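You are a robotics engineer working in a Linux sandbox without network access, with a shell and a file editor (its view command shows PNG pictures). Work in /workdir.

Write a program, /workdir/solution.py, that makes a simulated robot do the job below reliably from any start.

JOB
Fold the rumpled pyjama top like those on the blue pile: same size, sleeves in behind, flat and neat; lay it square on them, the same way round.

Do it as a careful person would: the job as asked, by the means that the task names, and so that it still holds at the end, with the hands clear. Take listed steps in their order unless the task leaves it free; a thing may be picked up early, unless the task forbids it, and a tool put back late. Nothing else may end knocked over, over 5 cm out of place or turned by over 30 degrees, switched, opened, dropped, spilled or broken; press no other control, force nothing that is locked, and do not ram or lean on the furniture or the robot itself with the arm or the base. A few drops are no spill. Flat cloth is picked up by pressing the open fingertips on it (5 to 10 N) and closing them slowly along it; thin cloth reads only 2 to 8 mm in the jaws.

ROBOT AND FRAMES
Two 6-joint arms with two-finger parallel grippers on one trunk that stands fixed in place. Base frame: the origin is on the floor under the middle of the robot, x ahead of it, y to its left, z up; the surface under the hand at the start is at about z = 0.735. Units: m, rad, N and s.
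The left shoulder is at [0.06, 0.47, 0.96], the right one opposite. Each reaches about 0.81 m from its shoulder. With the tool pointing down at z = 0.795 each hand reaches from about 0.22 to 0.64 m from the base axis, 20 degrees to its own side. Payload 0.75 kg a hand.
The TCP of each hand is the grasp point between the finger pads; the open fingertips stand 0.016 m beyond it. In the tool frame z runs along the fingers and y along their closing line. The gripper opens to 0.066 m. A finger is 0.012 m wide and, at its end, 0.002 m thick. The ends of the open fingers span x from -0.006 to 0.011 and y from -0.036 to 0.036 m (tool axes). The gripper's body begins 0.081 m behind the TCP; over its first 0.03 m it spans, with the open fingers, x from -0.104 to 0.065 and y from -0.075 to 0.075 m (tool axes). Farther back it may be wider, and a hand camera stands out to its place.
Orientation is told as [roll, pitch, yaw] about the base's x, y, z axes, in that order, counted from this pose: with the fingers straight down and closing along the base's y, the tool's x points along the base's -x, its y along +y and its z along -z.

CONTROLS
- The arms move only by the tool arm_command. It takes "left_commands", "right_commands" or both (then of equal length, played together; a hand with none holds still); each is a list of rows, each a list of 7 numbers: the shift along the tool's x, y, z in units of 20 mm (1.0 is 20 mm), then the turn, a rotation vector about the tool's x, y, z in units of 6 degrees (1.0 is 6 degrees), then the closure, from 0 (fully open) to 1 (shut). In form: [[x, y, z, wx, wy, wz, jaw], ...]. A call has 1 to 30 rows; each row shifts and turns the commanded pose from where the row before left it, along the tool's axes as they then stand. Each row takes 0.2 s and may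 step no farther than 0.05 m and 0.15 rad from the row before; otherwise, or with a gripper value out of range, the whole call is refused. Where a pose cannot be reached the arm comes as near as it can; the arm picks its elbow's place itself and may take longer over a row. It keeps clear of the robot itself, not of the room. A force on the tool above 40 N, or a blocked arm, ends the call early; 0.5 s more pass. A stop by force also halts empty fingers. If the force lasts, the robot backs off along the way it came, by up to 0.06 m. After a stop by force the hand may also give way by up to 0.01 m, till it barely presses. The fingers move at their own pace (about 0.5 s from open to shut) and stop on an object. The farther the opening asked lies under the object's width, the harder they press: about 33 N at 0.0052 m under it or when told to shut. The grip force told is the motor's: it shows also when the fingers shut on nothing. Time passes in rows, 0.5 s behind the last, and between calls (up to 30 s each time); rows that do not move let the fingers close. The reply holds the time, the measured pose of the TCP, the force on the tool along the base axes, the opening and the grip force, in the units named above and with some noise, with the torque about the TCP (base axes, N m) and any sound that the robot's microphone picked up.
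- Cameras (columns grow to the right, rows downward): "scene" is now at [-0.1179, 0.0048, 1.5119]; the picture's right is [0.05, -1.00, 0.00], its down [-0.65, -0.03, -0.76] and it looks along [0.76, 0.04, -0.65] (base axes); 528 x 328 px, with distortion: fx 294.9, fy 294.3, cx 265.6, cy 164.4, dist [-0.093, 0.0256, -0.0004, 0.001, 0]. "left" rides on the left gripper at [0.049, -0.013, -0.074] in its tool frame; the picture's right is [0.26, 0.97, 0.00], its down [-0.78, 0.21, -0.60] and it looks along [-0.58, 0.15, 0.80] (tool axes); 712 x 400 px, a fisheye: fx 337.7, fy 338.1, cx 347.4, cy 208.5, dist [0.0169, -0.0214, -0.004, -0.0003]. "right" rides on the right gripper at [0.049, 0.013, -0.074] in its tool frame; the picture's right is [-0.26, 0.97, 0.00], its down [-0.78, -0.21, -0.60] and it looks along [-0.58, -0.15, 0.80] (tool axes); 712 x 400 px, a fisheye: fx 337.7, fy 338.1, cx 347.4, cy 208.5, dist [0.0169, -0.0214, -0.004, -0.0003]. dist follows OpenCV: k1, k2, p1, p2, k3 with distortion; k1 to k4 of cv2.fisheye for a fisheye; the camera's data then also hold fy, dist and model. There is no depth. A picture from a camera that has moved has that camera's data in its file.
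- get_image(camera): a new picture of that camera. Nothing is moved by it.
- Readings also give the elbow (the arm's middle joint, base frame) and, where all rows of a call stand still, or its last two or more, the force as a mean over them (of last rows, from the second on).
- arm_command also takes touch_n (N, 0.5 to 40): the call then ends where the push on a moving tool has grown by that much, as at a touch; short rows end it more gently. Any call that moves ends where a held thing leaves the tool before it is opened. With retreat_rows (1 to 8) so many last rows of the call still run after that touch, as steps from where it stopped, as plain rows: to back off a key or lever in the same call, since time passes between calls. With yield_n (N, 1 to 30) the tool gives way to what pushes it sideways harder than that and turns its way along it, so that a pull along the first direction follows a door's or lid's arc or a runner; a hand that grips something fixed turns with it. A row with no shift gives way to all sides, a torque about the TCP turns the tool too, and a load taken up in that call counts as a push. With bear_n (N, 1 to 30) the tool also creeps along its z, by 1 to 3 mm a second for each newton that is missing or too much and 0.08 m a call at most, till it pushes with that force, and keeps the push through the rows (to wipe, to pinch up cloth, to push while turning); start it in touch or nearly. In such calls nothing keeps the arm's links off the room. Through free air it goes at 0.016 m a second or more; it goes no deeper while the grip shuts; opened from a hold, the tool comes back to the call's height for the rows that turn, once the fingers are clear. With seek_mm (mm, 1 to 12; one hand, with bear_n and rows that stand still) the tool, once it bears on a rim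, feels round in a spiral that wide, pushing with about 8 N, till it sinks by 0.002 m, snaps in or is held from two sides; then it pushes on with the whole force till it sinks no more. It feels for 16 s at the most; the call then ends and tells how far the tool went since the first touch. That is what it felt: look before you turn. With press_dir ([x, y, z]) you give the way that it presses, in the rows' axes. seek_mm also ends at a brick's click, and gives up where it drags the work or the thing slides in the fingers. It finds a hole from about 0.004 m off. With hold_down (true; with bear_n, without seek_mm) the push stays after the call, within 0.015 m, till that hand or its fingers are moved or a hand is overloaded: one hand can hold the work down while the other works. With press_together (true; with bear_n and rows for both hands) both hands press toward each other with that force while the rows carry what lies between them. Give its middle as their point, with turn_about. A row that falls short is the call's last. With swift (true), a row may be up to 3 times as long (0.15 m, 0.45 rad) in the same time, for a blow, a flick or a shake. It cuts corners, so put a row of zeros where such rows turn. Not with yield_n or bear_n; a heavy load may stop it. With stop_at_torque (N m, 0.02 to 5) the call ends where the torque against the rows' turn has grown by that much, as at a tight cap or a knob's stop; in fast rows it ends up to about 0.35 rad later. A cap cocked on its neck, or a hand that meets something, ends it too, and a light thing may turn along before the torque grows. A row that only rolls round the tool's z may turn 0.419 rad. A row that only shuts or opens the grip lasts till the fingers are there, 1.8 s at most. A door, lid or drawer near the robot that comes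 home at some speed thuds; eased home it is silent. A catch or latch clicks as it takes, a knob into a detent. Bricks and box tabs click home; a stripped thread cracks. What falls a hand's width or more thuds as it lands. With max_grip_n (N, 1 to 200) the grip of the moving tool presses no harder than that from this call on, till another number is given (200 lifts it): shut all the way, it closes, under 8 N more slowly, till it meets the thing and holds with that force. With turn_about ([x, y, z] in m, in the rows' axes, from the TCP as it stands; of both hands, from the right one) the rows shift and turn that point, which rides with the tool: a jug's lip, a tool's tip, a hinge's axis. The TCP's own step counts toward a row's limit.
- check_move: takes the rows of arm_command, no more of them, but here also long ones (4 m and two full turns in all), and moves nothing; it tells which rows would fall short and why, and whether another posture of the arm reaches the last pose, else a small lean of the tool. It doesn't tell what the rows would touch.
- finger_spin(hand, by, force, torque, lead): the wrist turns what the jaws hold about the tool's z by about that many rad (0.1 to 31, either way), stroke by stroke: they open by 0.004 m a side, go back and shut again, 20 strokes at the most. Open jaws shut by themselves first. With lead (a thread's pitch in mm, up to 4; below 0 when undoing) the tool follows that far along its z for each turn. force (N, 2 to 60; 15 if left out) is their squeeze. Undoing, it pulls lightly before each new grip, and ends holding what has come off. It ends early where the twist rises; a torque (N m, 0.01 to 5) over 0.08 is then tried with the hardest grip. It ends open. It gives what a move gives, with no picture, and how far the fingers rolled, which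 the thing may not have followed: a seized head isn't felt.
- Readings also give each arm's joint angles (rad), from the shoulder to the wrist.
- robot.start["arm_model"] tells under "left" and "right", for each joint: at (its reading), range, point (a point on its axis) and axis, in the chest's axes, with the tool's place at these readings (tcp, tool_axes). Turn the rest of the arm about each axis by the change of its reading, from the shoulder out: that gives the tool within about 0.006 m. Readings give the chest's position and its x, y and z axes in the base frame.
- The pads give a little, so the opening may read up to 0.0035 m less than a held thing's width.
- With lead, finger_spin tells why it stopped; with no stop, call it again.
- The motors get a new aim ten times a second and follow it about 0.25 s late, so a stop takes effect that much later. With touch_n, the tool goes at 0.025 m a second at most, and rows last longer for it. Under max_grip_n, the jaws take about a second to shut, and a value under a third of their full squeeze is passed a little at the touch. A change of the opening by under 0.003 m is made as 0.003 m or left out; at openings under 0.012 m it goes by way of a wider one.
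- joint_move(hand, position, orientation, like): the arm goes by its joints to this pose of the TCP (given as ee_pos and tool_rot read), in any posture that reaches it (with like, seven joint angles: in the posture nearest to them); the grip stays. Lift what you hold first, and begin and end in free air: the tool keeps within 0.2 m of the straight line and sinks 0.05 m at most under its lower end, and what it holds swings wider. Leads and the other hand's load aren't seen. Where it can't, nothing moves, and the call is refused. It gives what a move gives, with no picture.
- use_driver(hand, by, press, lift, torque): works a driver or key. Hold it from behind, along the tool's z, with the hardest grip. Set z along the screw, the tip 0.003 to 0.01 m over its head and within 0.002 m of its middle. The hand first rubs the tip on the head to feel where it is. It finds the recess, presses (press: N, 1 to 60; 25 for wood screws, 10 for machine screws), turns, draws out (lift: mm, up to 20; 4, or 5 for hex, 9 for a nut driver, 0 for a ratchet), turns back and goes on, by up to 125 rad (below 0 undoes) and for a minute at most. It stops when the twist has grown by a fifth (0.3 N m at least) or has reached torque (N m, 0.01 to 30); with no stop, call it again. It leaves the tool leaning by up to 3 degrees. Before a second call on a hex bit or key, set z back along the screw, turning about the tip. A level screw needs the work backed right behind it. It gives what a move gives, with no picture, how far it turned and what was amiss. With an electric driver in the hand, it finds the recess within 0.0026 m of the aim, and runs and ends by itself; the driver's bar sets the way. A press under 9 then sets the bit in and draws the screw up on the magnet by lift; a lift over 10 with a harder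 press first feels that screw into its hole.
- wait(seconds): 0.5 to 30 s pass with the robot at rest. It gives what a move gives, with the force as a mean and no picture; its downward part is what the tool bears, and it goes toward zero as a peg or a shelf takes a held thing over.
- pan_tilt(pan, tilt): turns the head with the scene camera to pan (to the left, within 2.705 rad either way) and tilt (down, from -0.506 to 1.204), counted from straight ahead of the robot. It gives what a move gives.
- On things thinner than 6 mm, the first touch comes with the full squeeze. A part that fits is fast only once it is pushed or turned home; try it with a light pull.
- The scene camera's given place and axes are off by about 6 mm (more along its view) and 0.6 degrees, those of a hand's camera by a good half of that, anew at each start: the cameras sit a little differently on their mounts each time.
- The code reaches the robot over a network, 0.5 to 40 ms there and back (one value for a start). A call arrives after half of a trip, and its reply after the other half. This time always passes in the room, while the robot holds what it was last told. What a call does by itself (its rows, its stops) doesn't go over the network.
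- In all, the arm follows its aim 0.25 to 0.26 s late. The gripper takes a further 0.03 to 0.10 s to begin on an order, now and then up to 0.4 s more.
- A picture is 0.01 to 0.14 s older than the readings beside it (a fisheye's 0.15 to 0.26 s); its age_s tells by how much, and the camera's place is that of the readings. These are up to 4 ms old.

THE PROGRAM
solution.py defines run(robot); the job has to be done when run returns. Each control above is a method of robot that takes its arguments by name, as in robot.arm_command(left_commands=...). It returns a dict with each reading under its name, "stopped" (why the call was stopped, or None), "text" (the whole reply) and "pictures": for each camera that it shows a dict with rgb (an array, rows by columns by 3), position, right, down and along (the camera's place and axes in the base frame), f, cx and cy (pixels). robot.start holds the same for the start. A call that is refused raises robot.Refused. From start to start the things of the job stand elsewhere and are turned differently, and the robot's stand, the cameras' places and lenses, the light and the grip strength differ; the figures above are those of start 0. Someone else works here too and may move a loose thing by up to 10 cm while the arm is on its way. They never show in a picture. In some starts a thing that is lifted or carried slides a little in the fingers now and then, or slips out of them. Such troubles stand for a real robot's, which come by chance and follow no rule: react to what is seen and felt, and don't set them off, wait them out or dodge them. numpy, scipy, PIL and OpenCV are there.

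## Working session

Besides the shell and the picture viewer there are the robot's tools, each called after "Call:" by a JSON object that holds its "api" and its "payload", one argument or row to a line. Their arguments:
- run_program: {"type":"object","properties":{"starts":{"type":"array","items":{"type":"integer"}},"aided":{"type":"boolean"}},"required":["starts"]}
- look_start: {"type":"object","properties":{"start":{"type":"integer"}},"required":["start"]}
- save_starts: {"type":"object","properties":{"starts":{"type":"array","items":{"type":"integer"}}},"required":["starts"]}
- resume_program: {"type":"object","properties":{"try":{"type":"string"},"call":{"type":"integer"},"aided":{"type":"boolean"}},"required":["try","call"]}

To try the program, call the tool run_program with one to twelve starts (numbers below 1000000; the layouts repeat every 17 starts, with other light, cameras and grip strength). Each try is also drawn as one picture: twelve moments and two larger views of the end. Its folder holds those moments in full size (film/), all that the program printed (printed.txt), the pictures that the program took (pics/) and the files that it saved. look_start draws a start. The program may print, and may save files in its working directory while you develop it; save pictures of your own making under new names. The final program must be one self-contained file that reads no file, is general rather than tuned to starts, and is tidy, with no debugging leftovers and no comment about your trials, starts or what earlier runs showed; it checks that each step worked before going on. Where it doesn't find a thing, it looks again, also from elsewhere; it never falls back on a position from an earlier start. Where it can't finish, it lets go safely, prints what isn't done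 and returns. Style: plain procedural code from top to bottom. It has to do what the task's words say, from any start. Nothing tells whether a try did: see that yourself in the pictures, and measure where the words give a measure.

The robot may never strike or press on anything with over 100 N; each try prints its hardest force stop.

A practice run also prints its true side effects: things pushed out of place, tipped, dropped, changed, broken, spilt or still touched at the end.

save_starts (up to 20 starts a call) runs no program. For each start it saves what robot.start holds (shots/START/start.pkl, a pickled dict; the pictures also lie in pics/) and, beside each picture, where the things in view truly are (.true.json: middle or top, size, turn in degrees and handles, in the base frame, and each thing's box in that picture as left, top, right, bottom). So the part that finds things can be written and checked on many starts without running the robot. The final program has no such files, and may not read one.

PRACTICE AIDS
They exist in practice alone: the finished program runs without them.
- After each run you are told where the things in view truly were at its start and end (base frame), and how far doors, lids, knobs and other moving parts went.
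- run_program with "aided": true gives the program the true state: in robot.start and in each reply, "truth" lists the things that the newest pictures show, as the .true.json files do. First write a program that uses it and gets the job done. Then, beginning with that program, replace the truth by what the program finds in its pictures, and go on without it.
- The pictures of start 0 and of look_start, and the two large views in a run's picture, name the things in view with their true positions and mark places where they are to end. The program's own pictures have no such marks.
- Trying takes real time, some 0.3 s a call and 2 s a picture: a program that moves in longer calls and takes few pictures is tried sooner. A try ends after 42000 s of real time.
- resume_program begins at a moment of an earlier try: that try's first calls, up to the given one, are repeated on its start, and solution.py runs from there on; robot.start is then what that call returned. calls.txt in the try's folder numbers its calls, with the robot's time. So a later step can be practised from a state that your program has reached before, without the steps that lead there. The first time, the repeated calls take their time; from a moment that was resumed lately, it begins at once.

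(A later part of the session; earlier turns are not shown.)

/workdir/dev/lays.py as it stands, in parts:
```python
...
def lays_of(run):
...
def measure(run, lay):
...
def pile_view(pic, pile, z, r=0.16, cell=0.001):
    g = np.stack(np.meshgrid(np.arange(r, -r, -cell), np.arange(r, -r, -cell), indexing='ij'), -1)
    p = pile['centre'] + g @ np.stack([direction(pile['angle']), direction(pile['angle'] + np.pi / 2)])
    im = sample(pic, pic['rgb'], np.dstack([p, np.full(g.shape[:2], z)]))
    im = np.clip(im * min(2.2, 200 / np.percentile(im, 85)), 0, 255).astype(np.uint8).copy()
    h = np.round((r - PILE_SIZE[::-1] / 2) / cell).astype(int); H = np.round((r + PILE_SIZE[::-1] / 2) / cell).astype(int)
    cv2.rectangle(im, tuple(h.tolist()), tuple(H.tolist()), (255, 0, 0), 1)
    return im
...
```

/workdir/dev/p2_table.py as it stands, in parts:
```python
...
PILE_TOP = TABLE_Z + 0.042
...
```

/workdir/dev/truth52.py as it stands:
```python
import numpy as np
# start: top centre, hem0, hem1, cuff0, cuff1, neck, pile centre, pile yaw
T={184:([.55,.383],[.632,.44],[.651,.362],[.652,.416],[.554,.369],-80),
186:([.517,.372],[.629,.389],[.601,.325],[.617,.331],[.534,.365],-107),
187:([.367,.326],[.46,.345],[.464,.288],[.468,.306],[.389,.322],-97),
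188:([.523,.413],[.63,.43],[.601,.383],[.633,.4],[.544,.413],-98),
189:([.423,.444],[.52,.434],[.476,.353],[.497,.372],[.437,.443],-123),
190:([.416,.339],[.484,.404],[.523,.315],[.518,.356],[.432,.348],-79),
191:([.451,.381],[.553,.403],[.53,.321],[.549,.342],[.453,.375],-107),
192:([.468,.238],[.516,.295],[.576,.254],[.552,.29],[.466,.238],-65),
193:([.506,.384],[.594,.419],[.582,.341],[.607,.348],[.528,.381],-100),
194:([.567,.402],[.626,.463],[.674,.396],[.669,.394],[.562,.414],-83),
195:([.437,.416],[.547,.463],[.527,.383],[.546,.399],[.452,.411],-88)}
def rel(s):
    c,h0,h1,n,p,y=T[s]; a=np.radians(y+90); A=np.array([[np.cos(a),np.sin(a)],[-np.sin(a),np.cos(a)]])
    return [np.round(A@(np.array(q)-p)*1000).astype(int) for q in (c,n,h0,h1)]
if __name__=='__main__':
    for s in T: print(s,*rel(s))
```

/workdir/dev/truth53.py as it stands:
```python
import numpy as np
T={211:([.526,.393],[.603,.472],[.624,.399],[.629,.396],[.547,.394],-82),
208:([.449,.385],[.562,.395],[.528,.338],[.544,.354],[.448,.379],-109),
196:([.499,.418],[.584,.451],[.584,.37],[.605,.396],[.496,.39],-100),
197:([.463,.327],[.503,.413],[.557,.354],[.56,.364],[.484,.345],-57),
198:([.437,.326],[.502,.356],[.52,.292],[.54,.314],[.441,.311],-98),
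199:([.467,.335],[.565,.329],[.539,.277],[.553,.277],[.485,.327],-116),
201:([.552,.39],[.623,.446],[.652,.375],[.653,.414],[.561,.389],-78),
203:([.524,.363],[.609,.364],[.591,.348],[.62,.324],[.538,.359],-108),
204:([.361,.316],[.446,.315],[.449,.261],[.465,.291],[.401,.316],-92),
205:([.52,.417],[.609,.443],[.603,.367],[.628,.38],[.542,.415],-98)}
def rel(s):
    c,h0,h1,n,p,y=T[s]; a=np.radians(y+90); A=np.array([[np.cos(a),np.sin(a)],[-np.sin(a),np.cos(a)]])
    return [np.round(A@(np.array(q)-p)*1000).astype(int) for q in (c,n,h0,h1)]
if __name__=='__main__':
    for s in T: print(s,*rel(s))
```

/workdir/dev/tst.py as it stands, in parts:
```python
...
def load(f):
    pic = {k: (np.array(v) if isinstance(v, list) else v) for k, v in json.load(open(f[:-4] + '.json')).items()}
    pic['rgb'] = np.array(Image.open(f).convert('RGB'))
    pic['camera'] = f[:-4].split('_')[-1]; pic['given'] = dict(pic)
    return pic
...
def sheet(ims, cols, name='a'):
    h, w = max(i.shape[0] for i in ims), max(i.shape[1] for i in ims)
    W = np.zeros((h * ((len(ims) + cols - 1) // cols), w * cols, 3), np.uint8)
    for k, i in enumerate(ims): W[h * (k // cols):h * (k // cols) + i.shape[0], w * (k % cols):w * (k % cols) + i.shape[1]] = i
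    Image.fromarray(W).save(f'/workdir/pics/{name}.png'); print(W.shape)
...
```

View /workdir/pics/a.png

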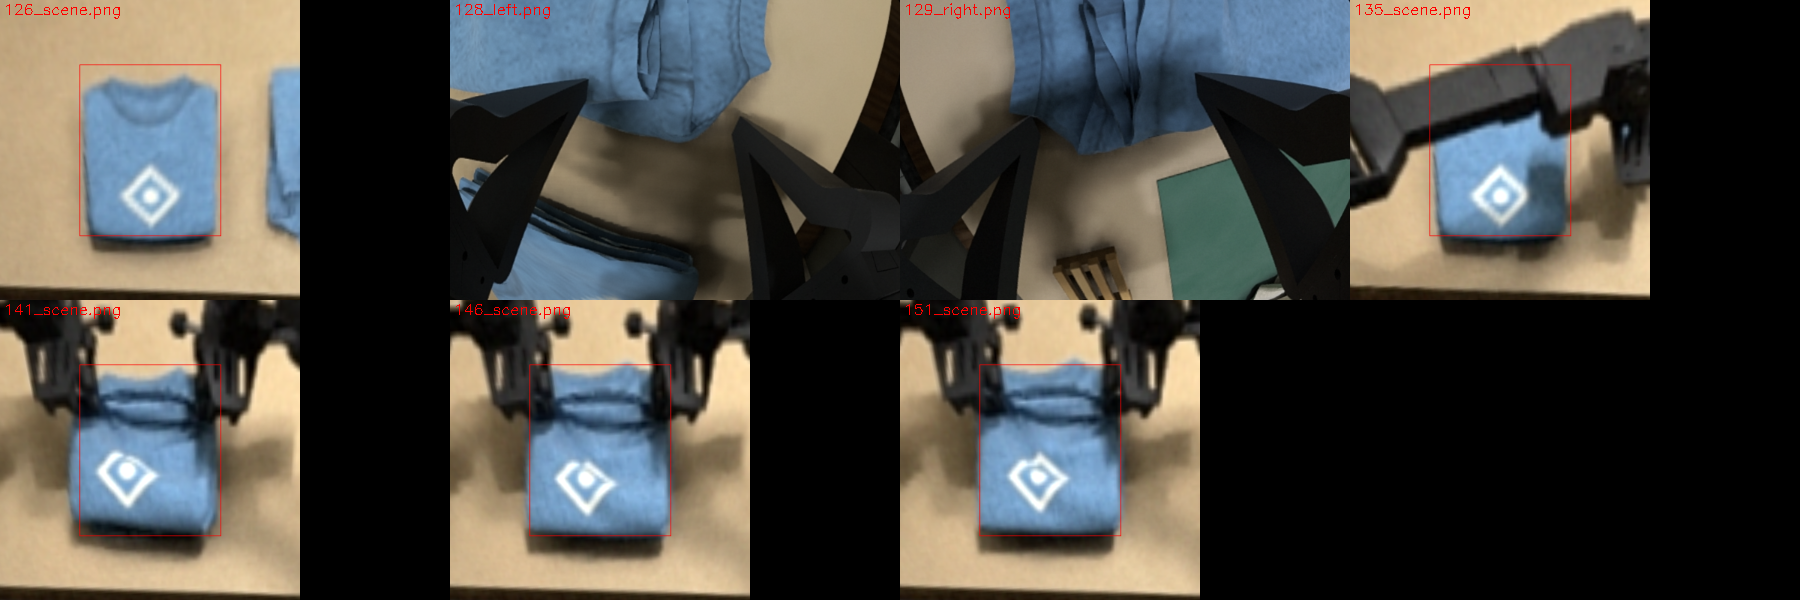

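```bash
cd /workdir/dev; ls ../runs | tail -70 | tr '\n' ' '; grep -n -B12 "lay_on_pile" ../runs/051_start*/log.txt | cut -c1-260 | head -60
```

```text
046_start89 046_start90 046_start92 046_start97 047_start106 047_start109 047_start86 047_start88 047_start94 047_start96 048_start120 048_start122 048_start124 048_start126 048_start128 048_start134 049_start136 049_start137 049_start139 049_start140 049_start141 049_start143 049_start144 049_start146 049_start148 049_start149 049_start150 049_start152 050_start155 050_start159 050_start162 050_start164 050_start168 050_start171 051_start172 051_start173 051_start174 051_start175 051_start176 051_start177 051_start178 051_start179 051_start180 051_start181 051_start182 051_start183 052_start184 052_start185 052_start186 052_start187 052_start188 052_start189 052_start190 052_start191 052_start192 052_start193 052_start194 052_start195 053_start196 053_start197 053_start198 053_start199 053_start200 053_start201 053_start202 053_start203 053_start204 053_start205 053_start208 053_start211 ../runs/051_start172/log.txt-195- 206.3  3452   #128 1  l[0.43  0.176 0.815] e[ 2.  0. -2.] F[-5.  2. -3.] w7.8 q4=0.2 r[0.443 0.031 0.817] e[3. 3. 2.] F[-18. -18.   3.] w7.8 q4=0.2
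../runs/051_start172/log.txt-196- 206.3  3453   #129 pic ['151_scene'] pile
../runs/051_start172/log.txt-197- 206.3  3453 over [-0.    -0.012] -0.001 [[0, 0, 0, 0, 0, 0, 0], [0, 0, 1, 1, 0, 0, 0], [0, 0, 0, 0, 0, 0, 0], [13, 12, 10, 6, 1, 0, 0]]
../runs/051_start172/log.txt-198- 209.7  3554   #130 13  l[0.272 0.168 1.002] e[ 3. -1.  3.] F[-0. -2. -8.] w7.8 q4=0.1 r[0.277 0.024 0.997] e[ 4.  2. -2.] F[-1. -1. -7.] w7.8 q4=0.1
../runs/051_start172/log.txt-199- 210.5  3572   #131 1  l[0.269 0.171 0.997] e[ 0.  2. -2.] F[  9. -11.   2.] w7.8 q4=0.1 r[0.273 0.021 0.999] e[ 1. -2. -0.] F[10. 22.  4.] w7.8 q4=0.1
../runs/051_start172/log.txt-200- 210.5  3573   #132 pic ['154_scene'] pile
../runs/051_start172/log.txt-201- 214.0  3676   #133 14  l[0.431 0.178 0.813] e[-2.  1. -3.] F[-10.   5.   3.] w7.8 q4=0.2 r[0.434 0.03  0.819] e[-2.  1.  3.] F[-16. -15.   3.] w7.8 q4=0.2
../runs/051_start172/log.txt-202- 214.8  3703   #134 1  l[0.434 0.176 0.815] e[ 1. -1. -1.] F[-11.   6.   2.] w7.8 q4=0.2 r[0.437 0.03  0.817] e[0. 1. 1.] F[-11. -10.   4.] w7.8 q4=0.2
../runs/051_start172/log.txt-203- 214.8  3704   #135 pic ['157_scene'] pile
../runs/051_start172/log.txt-204- 214.8  3704 over [ 0.    -0.009] -0.004 [[0, 0, 0, 0, 0, 0, 0], [0, 0, 0, 1, 1, 2, 0], [0, 0, 0, 0, 0, 0, 0], [10, 10, 8, 3, 0, 0, 0]]
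../runs/051_start172/log.txt-205- 217.4  3766   #136 8  l[0.514 0.188 0.827] e[ 2. -0. -2.] F[-14.   8.   1.] w50.0 q4=0.2 r[0.518 0.007 0.834] e[ 4. -1.  4.] F[17. 17. -2.] w49.6 q4=0.2
../runs/051_start172/log.txt-206- 218.6  3769   #137 3  l[0.515 0.188 0.909] e[ 3. -0.  0.] F[-1. -0. -6.] w50.0 q4=0.2 r[0.518 0.006 0.906] e[ 4. -3. -3.] F[ 1.  0. -7.] w49.6 q4=0.2
../runs/051_start172/log.txt:207: 218.6  3769 < lay_on_pile ({centre:[ 0.437 -0.142], angle:-3.165, size:[0.226 0.179], fill:0.975}, {left:{spot:[ 0.395 -0.083], yaw:1.547, lean:[ 0.196 -0.185], out:[-1.     0. -> True
--
../runs/051_start173/log.txt-269- 304.0  4454 bare 0 958
../runs/051_start173/log.txt-270- 305.7  4479   #178 5  l[ 0.418 -0.079  0.98 ] e[-2. -3. 10.] F[ 1. -2. -5.] w7.6 q4=-0.3 r[ 0.451 -0.185  0.971] e[ 1.  2. -1.] F[-1. -0. -7.] w6.1 q4=0.1
../runs/051_start173/log.txt-271- 305.7  4479 < lift_packet ({pic:<pic>, mask:<(380, 581)>, print:<(380, 581)>, hidden:<(380, 581)>, z:0.743}, {centre:[ 0.418 -0.136], angle:-3.036, size:[0.223 0.176], fill:0.9 -> {left:{spot:[ 0.367 -0.089], yaw:1.676, lean:[
../runs/051_start173/log.txt-272- 308.7  4518   #179 12  l[0.273 0.169 0.995] e[-0. -3. -1.] F[  8. -11.  -1.] w7.4 q4=0.1 r[0.271 0.043 0.978] e[ 3.  3. -5.] F[ -8. -19.  -6.] w6.1 q4=0.1
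../runs/051_start173/log.txt-273- 309.4  4527   #180 1  l[0.273 0.172 0.996] e[-0.  0.  1.] F[  6. -10.  -0.] w7.4 q4=0.2 r[0.268 0.039 0.986] e[ 0. -2.  4.] F[ 8. 19.  3.] w6.1 q4=0.1
../runs/051_start173/log.txt-274- 309.4  4528   #181 pic ['205_scene'] pile
../runs/051_start173/log.txt-275- 312.8  4583   #182 13  l[0.432 0.158 0.819] e[-2. -6.  2.] F[-10.   7.   3.] w7.4 q4=0.2 r[0.417 0.034 0.817] e[-1.  0.  3.] F[-15. -18.   2.] w6.1 q4=0.1
../runs/051_start173/log.txt-276- 313.6  4599   #183 1  l[0.432 0.165 0.813] e[-2.  0. -3.] F[ 5. -5.  1.] w7.4 q4=0.2 r[0.418 0.034 0.814] e[-0.  0. -0.] F[-14. -18.   4.] w6.1 q4=0.1
../runs/051_start173/log.txt-277- 313.6  4601   #184 pic ['208_scene'] pile
../runs/051_start173/log.txt-278- 313.6  4601 over [0.    0.003] -0.001 [[0, 0, 0, 0, 0, 0, 0], [0, 0, 0, 0, 4, 4, 5], [0, 0, 0, 0, 0, 0, 0], [2, 2, 0, 0, 0, 0, 0]]
../runs/051_start173/log.txt-279- 316.0  4635   #185 8  l[0.516 0.171 0.828] e[ 2.  2. -1.] F[-15.   8.   1.] w50.2 q4=0.2 r[0.494 0.006 0.829] e[0. 0. 1.] F[-4. -4. -4.] w49.9 q4=0.1
../runs/051_start173/log.txt-280- 317.3  4639   #186 3  l[0.517 0.173 0.91 ] e[3. 5. 2.] F[ 0. -0. -6.] w50.2 q4=0.2 r[0.495 0.008 0.912] e[1. 1. 4.] F[-4. -4. -7.] w49.9 q4=0.1
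../runs/051_start173/log.txt:281: 317.3  4639 < lay_on_pile ({centre:[ 0.418 -0.136], angle:-3.036, size:[0.223 0.176], fill:0.924}, {left:{spot:[ 0.367 -0.089], yaw:1.676, lean:[ 0.218 -0.158], out:[-0.994 -0. -> True
--
../runs/051_start174/log.txt-213- 225.8  3678   #141 1  l[0.466 0.16  0.816] e[2. 0. 0.] F[-12.   6.   2.] w8.6 q4=0.2 r[0.478 0.014 0.817] e[3. 2. 2.] F[-21. -20.   1.] w6.5 q4=0.3
../runs/051_start174/log.txt-214- 225.8  3679   #142 pic ['163_scene'] pile
../runs/051_start174/log.txt-215- 225.8  3679 over [-0.012 -0.001] 0.0 [[0, 0, 0, 1, 0, 0, 0], [0, 2, 1, 4, 8, 11, 2], [2, 0, 1, 1, 1, 1, 0], [2, 7, 13, 14, 14, 13, 0]]
../runs/051_start174/log.txt-216- 229.2  3766   #143 13  l[0.309 0.144 0.992] e[ 3. -0.  3.] F[-1. -1. -8.] w8.6 q4=0.1 r[0.33  0.003 0.993] e[6. 2. 4.] F[ -7. -10.  -8.] w6.5 q4=0.1
../runs/051_start174/log.txt-217- 229.9  3779   #144 1  l[0.306 0.146 0.987] e[-1.  2. -2.] F[ 10. -12.   2.] w8.6 q4=0.1 r[ 0.325 -0.     0.988] e[ 1. -1. -0.] F[11. 20.  1.] w6.5 q4=0.1
../runs/051_start174/log.txt-218- 229.9  3779   #145 pic ['166_scene'] pile
../runs/051_start174/log.txt-219- 233.4  3843   #146 13  l[0.457 0.17  0.812] e[-2. -1. -4.] F[-10.   6.   4.] w8.6 q4=0.2 r[0.473 0.023 0.811] e[-4.  0. -3.] F[-9. -7.  3.] w6.5 q4=0.4
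../runs/051_start174/log.txt-220- 234.1  3858   #147 1  l[0.46  0.17  0.814] e[ 1. -0. -2.] F[-3.  1. -5.] w8.6 q4=0.2 r[0.478 0.024 0.815] e[1. 1. 1.] F[-23. -19.   2.] w6.5 q4=0.4
../runs/051_start174/log.txt-221- 234.1  3859   #148 pic ['169_scene'] pile
../runs/051_start174/log.txt-222- 234.1  3859 over [0.007 0.011] -0.005 [[0, 0, 0, 0, 0, 0, 0], [0, 12, 11, 13, 17, 19, 2], [2, 0, 2, 1, 0, 0, 0], [0, 1, 3, 3, 3, 5, 0]]
../runs/051_start174/log.txt-223- 236.6  3896   #149 8  l[0.537 0.194 0.827] e[ 2.  1. -1.] F[-15.   8.   0.] w49.8 q4=0.2 r[0.559 0.012 0.829] e[ 2. -2.  0.] F[-22. -16.   3.] w49.6 q4=0.5
../runs/051_start174/log.txt-224- 237.8  3900   #150 3  l[0.539 0.194 0.909] e[3. 1. 1.] F[-2. -0. -6.] w49.8 q4=0.1 r[0.562 0.015 0.914] e[5. 0. 5.] F[20. 16. -2.] w49.6 q4=0.5
../runs/051_start174/log.txt:225: 237.8  3900 < lay_on_pile ({centre:[ 0.492 -0.137], angle:-3.165, size:[0.216 0.188], fill:0.976}, {left:{spot:[ 0.457 -0.09 ], yaw:1.548, lean:[ 0.193 -0.325], out:[-1.     0. -> True
--
../runs/051_start175/log.txt-203- 214.3  3216 bare 14 1390
../runs/051_start175/log.txt-204- 216.1  3262   #134 5  l[ 0.475 -0.08   0.952] e[  4.  -3. -11.] F[ 6. -8. -3.] w6.9 q4=-0.0 r[ 0.465 -0.201  0.963] e[ 3.  3. -5.] F[-2. -0. -8.] w8.0 q4=0.1
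../runs/051_start175/log.txt-205- 216.1  3262 < lift_packet ({pic:<pic>, mask:<(380, 581)>, print:<(380, 581)>, hidden:<(380, 581)>, z:0.743}, {centre:[ 0.451 -0.149], angle:-3.166, size:[0.217 0.175], fill:0.9 -> {left:{spot:[ 0.417 -0.086], yaw:1.546, lean:[
../runs/051_start175/log.txt-206- 219.2  3337   #135 13  l[0.287 0.183 0.981] e[  3.  -2. -10.] F[  7. -10.  -1.] w6.9 q4=0.2 r[0.272 0.047 0.985] e[ 6.  3. -6.] F[ -8. -20.  -7.] w7.8 q4=0.1
../runs/051_start175/log.txt-207- 220.2  3361   #136 1  l[0.286 0.184 0.993] e[ 1. -1.  2.] F[ 0. -2. -6.] w6.9 q4=0.2 r[0.265 0.043 0.993] e[-1. -1.  2.] F[10. 23.  4.] w7.8 q4=0.1
../runs/051_start175/log.txt-208- 220.2  3362   #137 pic ['156_scene'] pile
../runs/051_start175/log.txt-209- 223.5  3456   #138 13  l[0.439 0.169 0.814] e[-2. -4. -2.] F[-11.   6.   3.] w6.9 q4=0.2 r[0.418 0.031 0.817] e[-4. -0.  1.] F[-15. -19.   1.] w7.8 q4=0.1
../runs/051_start175/log.txt-210- 224.2  3481   #139 1  l[0.442 0.171 0.819] e[ 1. -1.  3.] F[ 11. -10.  -4.] w6.9 q4=0.2 r[0.422 0.033 0.816] e[ 0.  2. -0.] F[-18. -22.   0.] w8.0 q4=0.1
../runs/051_start175/log.txt-211- 224.2  3482   #140 pic ['159_scene'] pile
../runs/051_start175/log.txt-212- 224.2  3482 over [0.007 0.004] 0.005 [[0, 0, 0, 2, 0, 0, 0], [0, 6, 7, 8, 7, 6, 5], [0, 0, 0, 0, 0, 0, 0], [0, 4, 4, 0, 0, 0, 0]]
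../runs/051_start175/log.txt-213- 226.8  3543   #141 8  l[0.522 0.175 0.829] e[2. 2. 0.] F[-16.   7.   1.] w49.8 q4=0.2 r[0.497 0.002 0.837] e[0. 1. 8.] F[-4. -3. -2.] w50.3 q4=0.1
../runs/051_start175/log.txt-214- 228.0  3550   #142 3  l[0.524 0.176 0.911] e[3. 2. 3.] F[-2.  0. -6.] w49.8 q4=0.2 r[0.498 0.003 0.906] e[ 2.  2. -3.] F[-3. -3. -6.] w50.3 q4=0.1
../runs/051_start175/log.txt:215: 228.0  3550 < lay_on_pile ({centre:[ 0.451 -0.149], angle:-3.166, size:[0.217 0.175], fill:0.972}, {left:{spot:[ 0.417 -0.086], yaw:1.546, lean:[ 0.194 -0.245], out:[-1.     0. -> True
--
../runs/051_start176/log.txt-191- 194.7  3076 bare 0 1034
../runs/051_start176/log.txt-192- 196.4  3129   #125 5  l[ 0.44  -0.083  0.959] e[ -0.  -1. -17.] F[ 2. -3. -5.] w7.9 q4=-0.2 r[ 0.445 -0.216  0.978] e[ 1.  1. -1.] F[-1. -0. -8.] w7.5 q4=0.0
../runs/051_start176/log.txt-193- 196.4  3129 < lift_packet ({pic:<pic>, mask:<(380, 581)>, print:<(380, 581)>, hidden:<(380, 581)>, z:0.743}, {centre:[ 0.435 -0.143], angle:-3.171, size:[0.23 0.18], fill:0.943 -> {left:{spot:[ 0.387 -0.09 ], yaw:1.541, lean:[
../runs/051_start176/log.txt-194- 199.6  3221   #126 13  l[0.255 0.169 0.987] e[  3.  -3. -16.] F[  6. -11.  -0.] w7.9 q4=0.1 r[0.274 0.03  1.   ] e[ 4.  3. -3.] F[-10. -19.  -7.] w7.5 q4=0.1
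```

```bash
cd /workdir/dev; cat > v1.py <<'E'
from lays import *
ims=[]
for run in sorted(glob.glob('/workdir/runs/051_start*'))[:10]:
    for lay in lays_of(run)[:1]:
        m=measure(run,lay)
        fs=[lay['bare']]+lay['between'][2:5]
        for f in fs:
            im=cv2.resize(pile_view(load(f),m['pile'],PILE_TOP,r=0.18),(240,240))
            im=im.copy(); cv2.putText(im,run[-3:]+' '+os.path.basename(f)[:3],(3,14),0,0.5,(255,0,0)); ims.append(im)
sheet(ims,8)
E
python3 v1.py; for f in ../runs/05[01]_start*/log.txt ../runs/049_start*/log.txt; do echo $f; grep -E "TRUE (laid|end)" $f | cut -c1-80; grep -A14 "TRUE laid" $f | grep -E "^ *[0-9.]+ +[0-9]+ +#[0-9]+ (1[0-9]|2[0-9]) " | head -2| cut -c1-120; done
```

```text
(1200, 1920, 3)
../runs/050_start155/log.txt
 233.7  2587 TRUE laid centre [-12, -8, 13] top 38 corners [[-106, -94, 16], [-9
 246.3  2778 TRUE end centre [-13, -6, 13] top 36 corners [[-107, -93, 16], [-92
 237.2  2593   #151 13  l[0.4   0.109 0.816] e[ 2.  5. -2.] F[ 2. -1.  4.] w64.9 q4=0.0
 242.6  2739   #153 24  l[0.456 0.439 0.8  ] e[  2.  -8. -18.] F[-8. -8. 17.] w65.6 q4=0.0
../runs/050_start159/log.txt
 415.4  4062 TRUE laid centre [-5, -7, 11] top 36 corners [[-111, -85, 13], [-98
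 427.7  4167 TRUE end centre [-4, -5, 11] top 37 corners [[-109, -83, 16], [-98,
 419.0  4067   #249 13  l[0.414 0.111 0.817] e[-0.  5. -1.] F[ 2. -1.  4.] w65.7 q4=-0.0
 424.0  4145   #251 22  l[0.534 0.389 0.798] e[ -1. -11. -19.] F[-13.  -5.  16.] w65.0 q4=0.0
../runs/050_start162/log.txt
 400.3  3961 TRUE laid centre [-8, 1, 14] top 39 corners [[-96, 90, 5], [-93, -8
 413.0  4091 TRUE end centre [-6, 2, 13] top 40 corners [[-96, 92, 5], [-90, -83
 403.9  3966   #247 13  l[0.397 0.102 0.819] e[1. 4. 1.] F[ 2. -2.  4.] w64.8 q4=0.0
 409.5  4065   #249 25  l[0.523 0.438 0.801] e[  3. -11. -17.] F[-12.  -8.  18.] w65.5 q4=0.0
../runs/050_start164/log.txt
 248.7  2917 TRUE laid centre [-29, -9, 14] top 42 corners [[-123, -79, 13], [-1
 260.8  3074 TRUE end centre [-27, -5, 13] top 41 corners [[-121, -75, 6], [-118
 252.5  2923   #162 14  l[0.399 0.096 0.814] e[-1.  2. -4.] F[ 3. -2.  4.] w65.0 q4=0.0
 257.1  3047   #164 20  l[0.466 0.346 0.8  ] e[  0. -14. -18.] F[  6. -11.  17.] w65.9 q4=0.0
../runs/050_start168/log.txt
 259.8  2895 TRUE laid centre [-30, -10, 14] top 38 corners [[-123, -100, 6], [-
 272.4  3081 TRUE end centre [195, 169, 14] top 39 corners [[70, 135, 12], [180,
 263.3  2901   #166 13  l[0.388 0.093 0.816] e[ 1. -2. -2.] F[ 2. -3.  4.] w65.9 q4=0.0
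 268.3  3045   #168 22  l[0.598 0.282 0.799] e[ -4. -21. -19.] F[-20.  -0.  16.] w65.9 q4=0.0
../runs/050_start171/log.txt
 255.7  3253 TRUE laid centre [-161, -429, -32] top -1 corners [[-236, -196, -22
 258.1  3261 TRUE end centre [-161, -429, -32] top -1 corners [[-236, -196, -22]
../runs/051_start172/log.txt
../runs/051_start173/log.txt
../runs/051_start174/log.txt
../runs/051_start175/log.txt
../runs/051_start176/log.txt
../runs/051_start177/log.txt
../runs/051_start178/log.txt
../runs/051_start179/log.txt
../runs/051_start180/log.txt
../runs/051_start181/log.txt
../runs/051_start182/log.txt
../runs/051_start183/log.txt
../runs/049_start136/log.txt
 319.6  4554 TRUE laid centre [-22, -3, 14] top 38 corners [[-122, -79, 12], [-1
 331.1  4663 TRUE end centre [-23, 1, 13] top 41 corners [[-116, -83, 19], [-112
 323.4  4560   #207 14  l[0.399 0.102 0.819] e[-1.  2.  1.] F[ 3. -2.  5.] w64.2 q4=0.0
 327.6  4642   #209 18  l[0.392 0.326 0.799] e[  4. -12. -19.] F[ 11. -14.  19.] w64.2 q4=0.0
../runs/049_start137/log.txt
 233.1  3589 TRUE laid centre [-13, -6, 14] top 41 corners [[-103, -96, 17], [-9
 246.1  3816 TRUE end centre [-12, -3, 13] top 41 corners [[-103, -91, 20], [-95
 236.7  3597   #147 13  l[0.38  0.094 0.818] e[-3.  1.  0.] F[ 3. -3.  5.] w66.0 q4=0.0
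 242.3  3783   #149 25  l[0.549 0.407 0.801] e[ -3. -16. -17.] F[-16.  -6.  17.] w66.0 q4=0.0
../runs/049_start139/log.txt
 412.5  5147 TRUE laid centre [-7, 0, 14] top 43 corners [[-104, -77, 19], [-90,
 424.5  5269 TRUE end centre [-6, 3, 13] top 38 corners [[-97, -78, 17], [-91, 1
 416.4  5152   #250 14  l[0.408 0.104 0.818] e[ 4.  4. -0.] F[ 1. -2.  4.] w65.6 q4=-0.0
 421.0  5240   #252 19  l[0.436 0.343 0.8  ] e[  7. -12. -18.] F[  9. -13.  18.] w64.3 q4=0.0
../runs/049_start140/log.txt
 630.2  7089 TRUE laid centre [0, 1, 13] top 35 corners [[-97, 89, 8], [-88, -87
 642.5  7220 TRUE end centre [1, 3, 12] top 37 corners [[-95, 92, 6], [-88, -84,
 633.9  7094   #395 13  l[0.433 0.105 0.817] e[ 1.  3. -1.] F[ 4. -3.  4.] w64.8 q4=0.0
 638.9  7194   #397 22  l[0.468 0.392 0.799] e[  4. -12. -18.] F[ 10. -10.  19.] w65.0 q4=0.0
../runs/049_start141/log.txt
 323.9  4487 TRUE laid centre [-12, -8, 13] top 37 corners [[-110, -91, 7], [-97
 335.2  4591 TRUE end centre [-11, -6, 12] top 38 corners [[-108, -91, 10], [-98
 327.8  4492   #200 15  l[0.399 0.104 0.816] e[ 2.  3. -2.] F[ 4. -2.  4.] w63.7 q4=0.0
 331.6  4566   #202 16  l[0.478 0.263 0.798] e[  2. -15. -20.] F[  5. -12.  18.] w64.0 q4=0.0
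../runs/049_start143/log.txt
 264.1  4214 TRUE laid centre [-14, 3, 14] top 37 corners [[-117, 89, 1], [-92, 
 277.2  4380 TRUE end centre [-12, 8, 13] top 45 corners [[-115, 91, 3], [-88, -
 267.9  4221   #170 14  l[0.413 0.093 0.817] e[ 1.  5. -1.] F[ 3. -1.  5.] w65.8 q4=0.0
 273.5  4344   #172 25  l[0.566 0.422 0.8  ] e[  3. -15. -18.] F[-14.  -6.  18.] w66.0 q4=0.0
../runs/049_start144/log.txt
 228.7  3195 TRUE laid centre [-18, 5, 16] top 45 corners [[-116, -54, 25], [-93
 241.4  3468 TRUE end centre [-18, 7, 15] top 43 corners [[-121, -40, 21], [-94,
 232.5  3203   #148 14  l[0.393 0.099 0.815] e[ 3.  3. -3.] F[ 4. -2.  4.] w65.9 q4=0.0
 237.9  3418   #150 24  l[0.464 0.419 0.799] e[  3. -11. -19.] F[-3. -8. 17.] w65.1 q4=0.0
../runs/049_start146/log.txt
 239.4  3544 TRUE laid centre [-13, 5, 14] top 39 corners [[-115, -67, 17], [-86
 251.3  3772 TRUE end centre [-13, 6, 13] top 38 corners [[-112, -67, 23], [-87,
 243.2  3552   #151 14  l[0.4   0.099 0.818] e[-0.  1.  0.] F[ 2. -2.  4.] w64.0 q4=-0.0
 247.8  3730   #153 20  l[0.48  0.346 0.8  ] e[  4. -13. -18.] F[ 10. -12.  19.] w63.7 q4=0.0
../runs/049_start148/log.txt
 246.1  3520 TRUE laid centre [-14, -5, 13] top 38 corners [[-104, -94, 19], [-1
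 258.4  3745 TRUE end centre [-12, -2, 12] top 39 corners [[-103, -93, 23], [-10
 249.7  3528   #156 13  l[0.39  0.098 0.817] e[ 0.  3. -1.] F[ 2. -2.  4.] w64.5 q4=0.0
 254.3  3704   #158 20  l[0.51  0.328 0.799] e[ -3. -11. -19.] F[-15.  -3.  17.] w65.1 q4=0.0
../runs/049_start149/log.txt
 247.1  3572 TRUE laid centre [-5, -2, 15] top 39 corners [[-94, -90, 18], [-91,
 259.9  3802 TRUE end centre [190, 211, 13] top 44 corners [[68, 229, 8], [178, 
 250.9  3579   #153 14  l[0.388 0.098 0.818] e[2. 2. 0.] F[ 2. -3.  5.] w65.0 q4=0.0
 256.0  3760   #155 22  l[0.59  0.311 0.799] e[  1. -15. -18.] F[-19.  -2.  16.] w65.3 q4=0.0
../runs/049_start150/log.txt
 230.9  3315 TRUE laid centre [-9, -3, 14] top 39 corners [[-99, 80, 6], [-94, -
 243.9  3608 TRUE end centre [-5, 4, 12] top 42 corners [[-99, 88, 7], [-90, -84
 234.6  3322   #153 14  l[0.392 0.101 0.814] e[ 1.  4. -4.] F[ 2. -2.  3.] w65.6 q4=0.0
 240.2  3558   #155 25  l[0.57 0.4  0.8 ] e[  2. -11. -18.] F[-16.  -5.  18.] w65.7 q4=0.0
../runs/049_start152/log.txt
 251.2  4119 TRUE laid centre [0, 3, 13] top 34 corners [[-94, 92, 6], [-90, -91
 263.8  4276 TRUE end centre [1, 6, 13] top 41 corners [[-95, 92, 7], [-86, -88,
 254.8  4124   #166 13  l[0.405 0.104 0.82 ] e[2. 5. 2.] F[ 2. -2.  4.] w64.3 q4=-0.0
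 259.9  4247   #168 23  l[0.551 0.375 0.799] e[  2. -10. -19.] F[-14.  -4.  16.] w64.6 q4=0.0
```

View /workdir/pics/a.png

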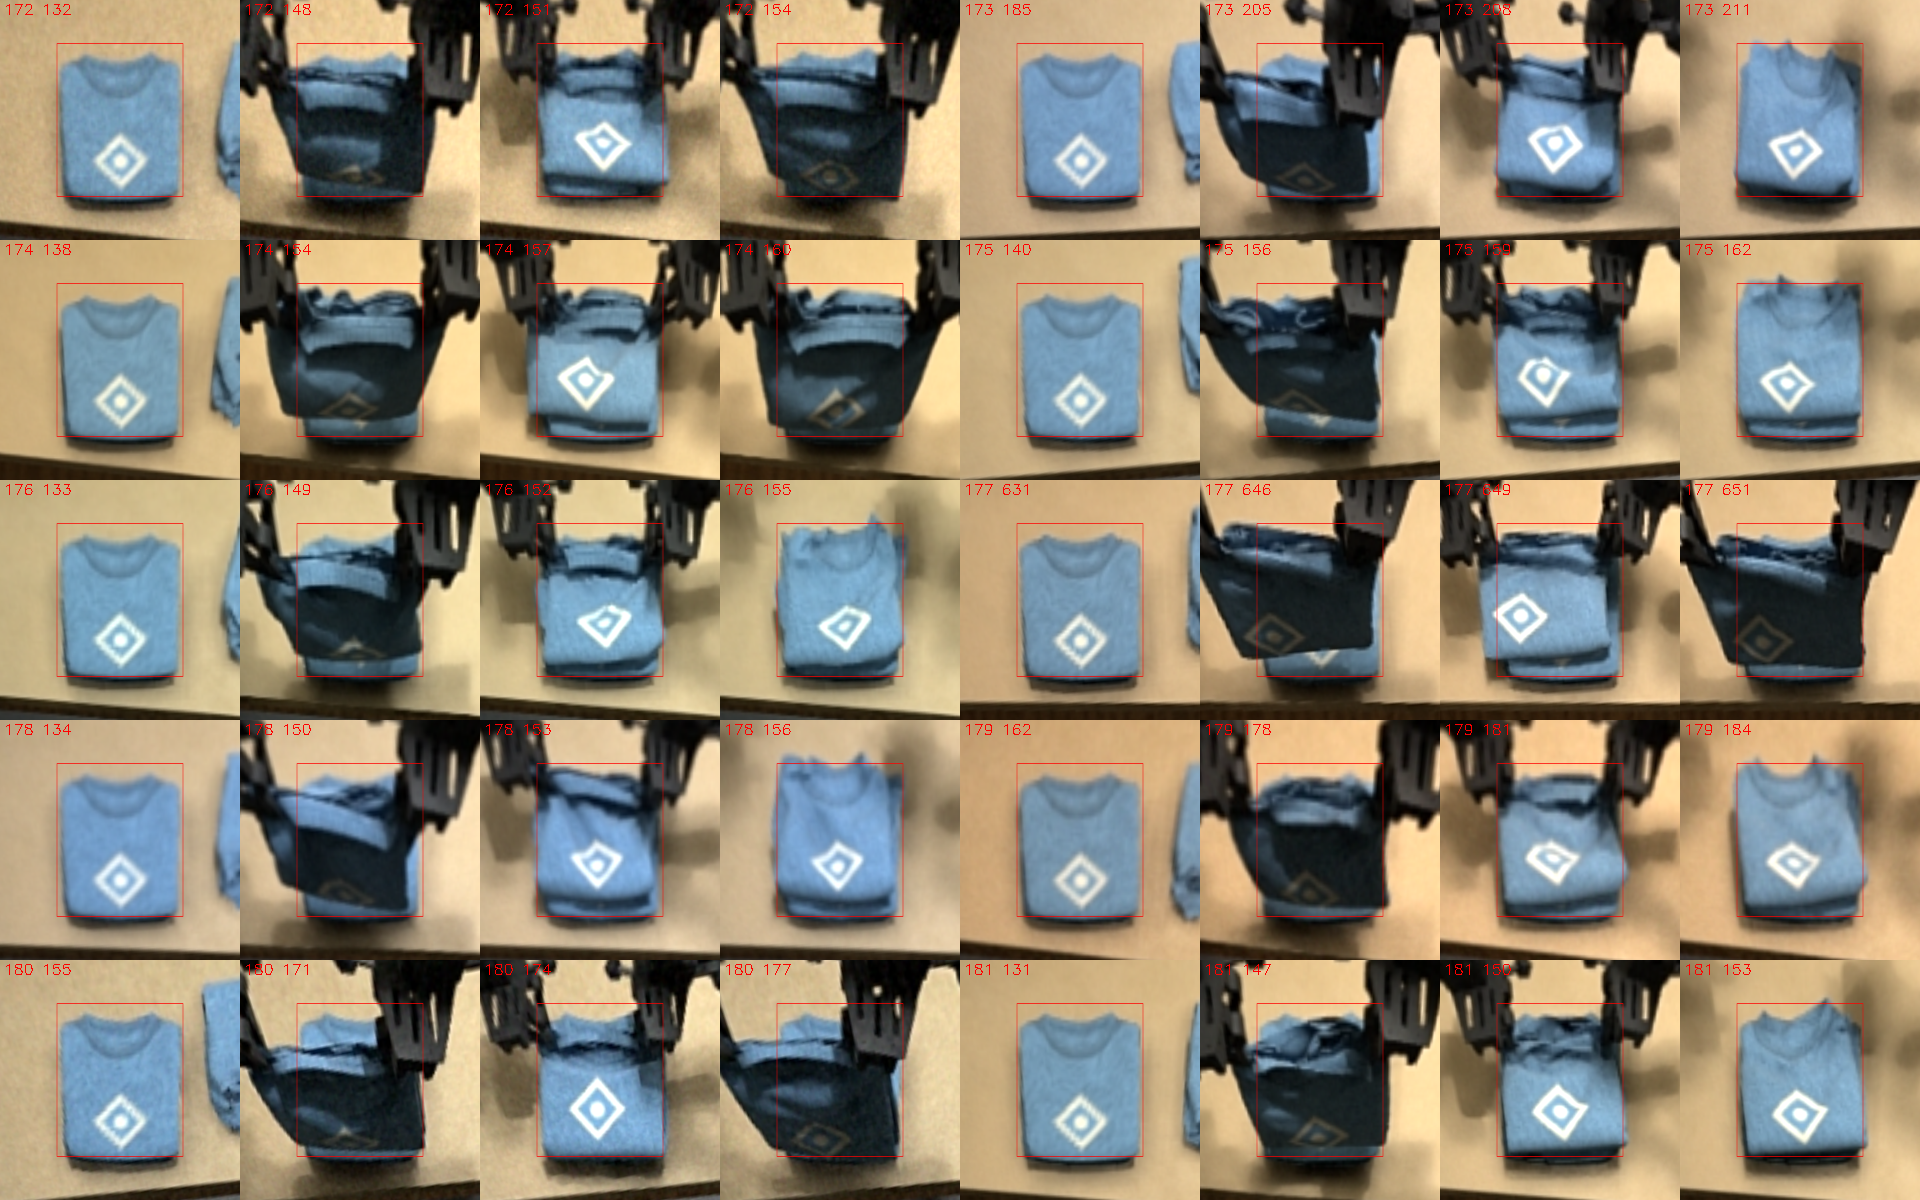

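```bash
cd /workdir/dev; cat > v1.py <<'E'
import re,glob,numpy as np
for f in sorted(glob.glob('/workdir/runs/04[5-9]_start*/log.txt')+glob.glob('/workdir/runs/050_start*/log.txt')):
    L=open(f).read().split('\n')
    for i,l in enumerate(L):
        if '< lift_packet' in l and '-> {' in l:
            def pl(l):
                m=re.findall(r'\(([-\d.]+), ([-\d.]+), ([-\d.]+), ([-\d.]+)\)',l.split('pile')[-1]) if ' pic ' in l else []
                return max([tuple(map(float,x)) for x in m],key=lambda t:t[2]) if m else None
            before=[pl(x) for x in L[i-40:i] if pl(x)][-1:]
            j=next((k for k in range(i,len(L)) if ' square ' in L[k]),i+30)
            after=[pl(x) for x in L[i:j] if pl(x)]
            w=[re.findall(r'w([\d.]+)',x) for x in L[i-1:i]]
            if before: print(f[14:26],w,[tuple(np.round((np.array(a)-before[0])[[0,1,3]]*[1000,1000,1]).astype(int).tolist()) for a in after])
E
python3 v1.py; python3 truth52.py; python3 truth53.py
```

```text
045_start81/ [['6.1', '7.9']] [(0, 0, 0), (0, 0, 0), (0, 0, 0)]
045_start82/ [['6.6', '7.9']] [(0, 0, 0), (0, 0, 0), (0, 0, 0)]
045_start83/ [['4.6', '7.8']] [(0, 0, 0), (0, 0, 0), (0, 0, 0)]
045_start84/ [['7.4', '7.0']] [(0, 0, 0), (0, 0, 0), (0, 0, 0)]
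046_start85/ [['8.2', '7.1']] [(0, 0, 0), (1, 0, 0), (1, 0, 0), (1, 0, 0), (1, 0, 0), (14, 1, -1), (14, 1, -1)]
046_start87/ [['8.1', '8.1']] [(0, 0, 0), (4, 2, 2), (4, 2, 2), (4, 2, 2), (4, 2, 2), (21, 0, 4), (21, 0, 4)]
047_start106 [['7.0', '6.8']] [(0, 0, 0), (0, 0, 0), (0, 0, 0)]
047_start86/ [['4.8', '7.8']] [(0, 0, 0), (5, 1, 1), (5, 1, 1)]
047_start94/ [['7.0', '8.3']] [(0, 0, 0), (0, 0, 0), (0, 0, 0)]
047_start96/ [['6.7', '7.8']] [(0, 0, 0), (0, 0, 0), (0, 0, 0)]
048_start120 [['5.0', '5.3']] [(0, 0, 0), (2, 0, -1), (2, 0, -1), (12, 2, 0), (12, 2, 0), (13, 3, 0), (13, 3, 0)]
048_start122 [['7.1', '6.1']] [(0, 0, 0), (0, 0, 0), (0, 0, 0)]
048_start124 [['6.8', '8.4']] [(0, 0, 0), (0, 0, 0), (0, 0, 0), (0, 0, 0), (0, 0, 0)]
048_start126 [['4.9', '5.5']] [(0, 0, 0), (0, 0, 0), (0, 0, 0)]
048_start134 [['4.8', '7.8']] [(0, 0, 0), (0, 0, 0), (0, 0, 0), (0, 0, 0), (0, 0, 0)]
049_start136 [['9.0', '6.8']] [(0, 0, 0), (0, 0, 0), (1, 0, 0), (1, 0, 0), (1, 0, 0)]
049_start137 [['7.0', '7.9']] [(0, 0, 0), (0, 0, 0), (0, 0, 0)]
049_start139 [['7.5', '7.8']] [(0, 0, 0), (0, 0, 0), (0, 0, 0)]
049_start140 [['8.4', '6.8']] [(0, 0, 0), (0, 0, 0), (0, 0, 0)]
049_start140 [['8.8', '7.2']] [(0, 0, 0), (0, 0, 0), (0, 0, 0)]
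049_start141 [['5.9', '6.6']] [(0, 0, 0), (0, 0, 0), (0, 0, 0), (0, 0, 0), (0, 0, 0)]
049_start143 [['7.7', '6.8']] [(0, 0, 0), (0, 0, 0), (0, 0, 0), (0, 0, 0), (0, 0, 0), (0, 0, 0), (0, 0, 0)]
049_start144 [['6.3', '6.3']] [(0, 0, 0), (0, 0, 0), (0, 0, 0)]
049_start146 [['6.6', '5.0']] [(0, 0, 0), (1, 0, 0), (1, 0, 0)]
049_start148 [['8.4', '6.8']] [(0, 0, 0), (0, 0, 0), (0, 0, 0)]
049_start149 [['7.6', '6.3']] [(0, 0, 0), (0, 0, 0), (0, 0, 0)]
049_start150 [['7.3', '7.9']] [(0, 0, 0), (0, 0, 0), (0, 0, 0)]
049_start152 [['9.0', '7.4']] [(0, 0, 0), (0, 0, 0), (0, 0, 0), (0, 0, 0), (0, 0, 0)]
050_start155 [['8.8', '8.8']] [(0, 0, 0), (1, 1, 0), (1, 1, 0)]
050_start159 [['9.4', '8.5']] [(0, 0, 0), (0, 0, 0), (0, 0, 0), (0, 0, 0), (0, 0, 0)]
050_start162 [['8.5', '8.1']] [(0, 0, 0), (0, 0, 0), (0, 0, 0)]
050_start164 [['8.0', '9.9']] [(0, 0, 0), (2, -1, 1), (2, -1, 1), (4, -1, 2), (4, -1, 2), (7, -1, 2), (7, -1, 2)]
050_start168 [['6.1', '8.6']] [(0, 0, 0), (0, 0, 0), (0, 0, 0), (0, 0, 0), (0, 0, 0)]
184 [-2 14] [105  29] [89 56] [ 94 -24]
186 [-18   2] [89 -8] [84 51] [ 76 -19]
187 [-22   1] [80 -6] [68 31] [ 79 -25]
188 [-21  -3] [90  0] [83 29] [ 61 -22]
189 [-12  -7] [ 89 -27] [75 38] [ 82 -54]
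190 [-17  -6] [86 -9] [62 45] [ 83 -50]
191 [-4  5] [101  -3] [87 56] [ 89 -29]
192 [ 2 -1] [100  11] [69 31] [106 -32]
193 [-22  -1] [ 84 -19] [58 49] [ 60 -30]
194 [  4 -13] [104 -33] [69 41] [109 -32]
195 [-15   6] [ 94 -15] [97 49] [ 74 -31]
211 [-21   2] [81 -9] [66 69] [77 -6]
208 [-1  6] [99  8] [103  52] [ 89 -13]
196 [-2 28] [106  25] [76 75] [90 -4]
197 [-27  -4] [ 74 -25] [53 47] [ 66 -32]
198 [-6 14] [98 17] [54 53] [81 -8]
199 [-20  -1] [ 83 -15] [71 37] [ 70 -21]
201 [-9  3] [95  5] [72 43] [ 86 -33]
203 [-15  -1] [89 -8] [66 27] [54  6]
204 [-40  -1] [ 65 -23] [45  1] [ 50 -53]
205 [-22  -1] [ 90 -23] [62 37] [ 67 -39]
```

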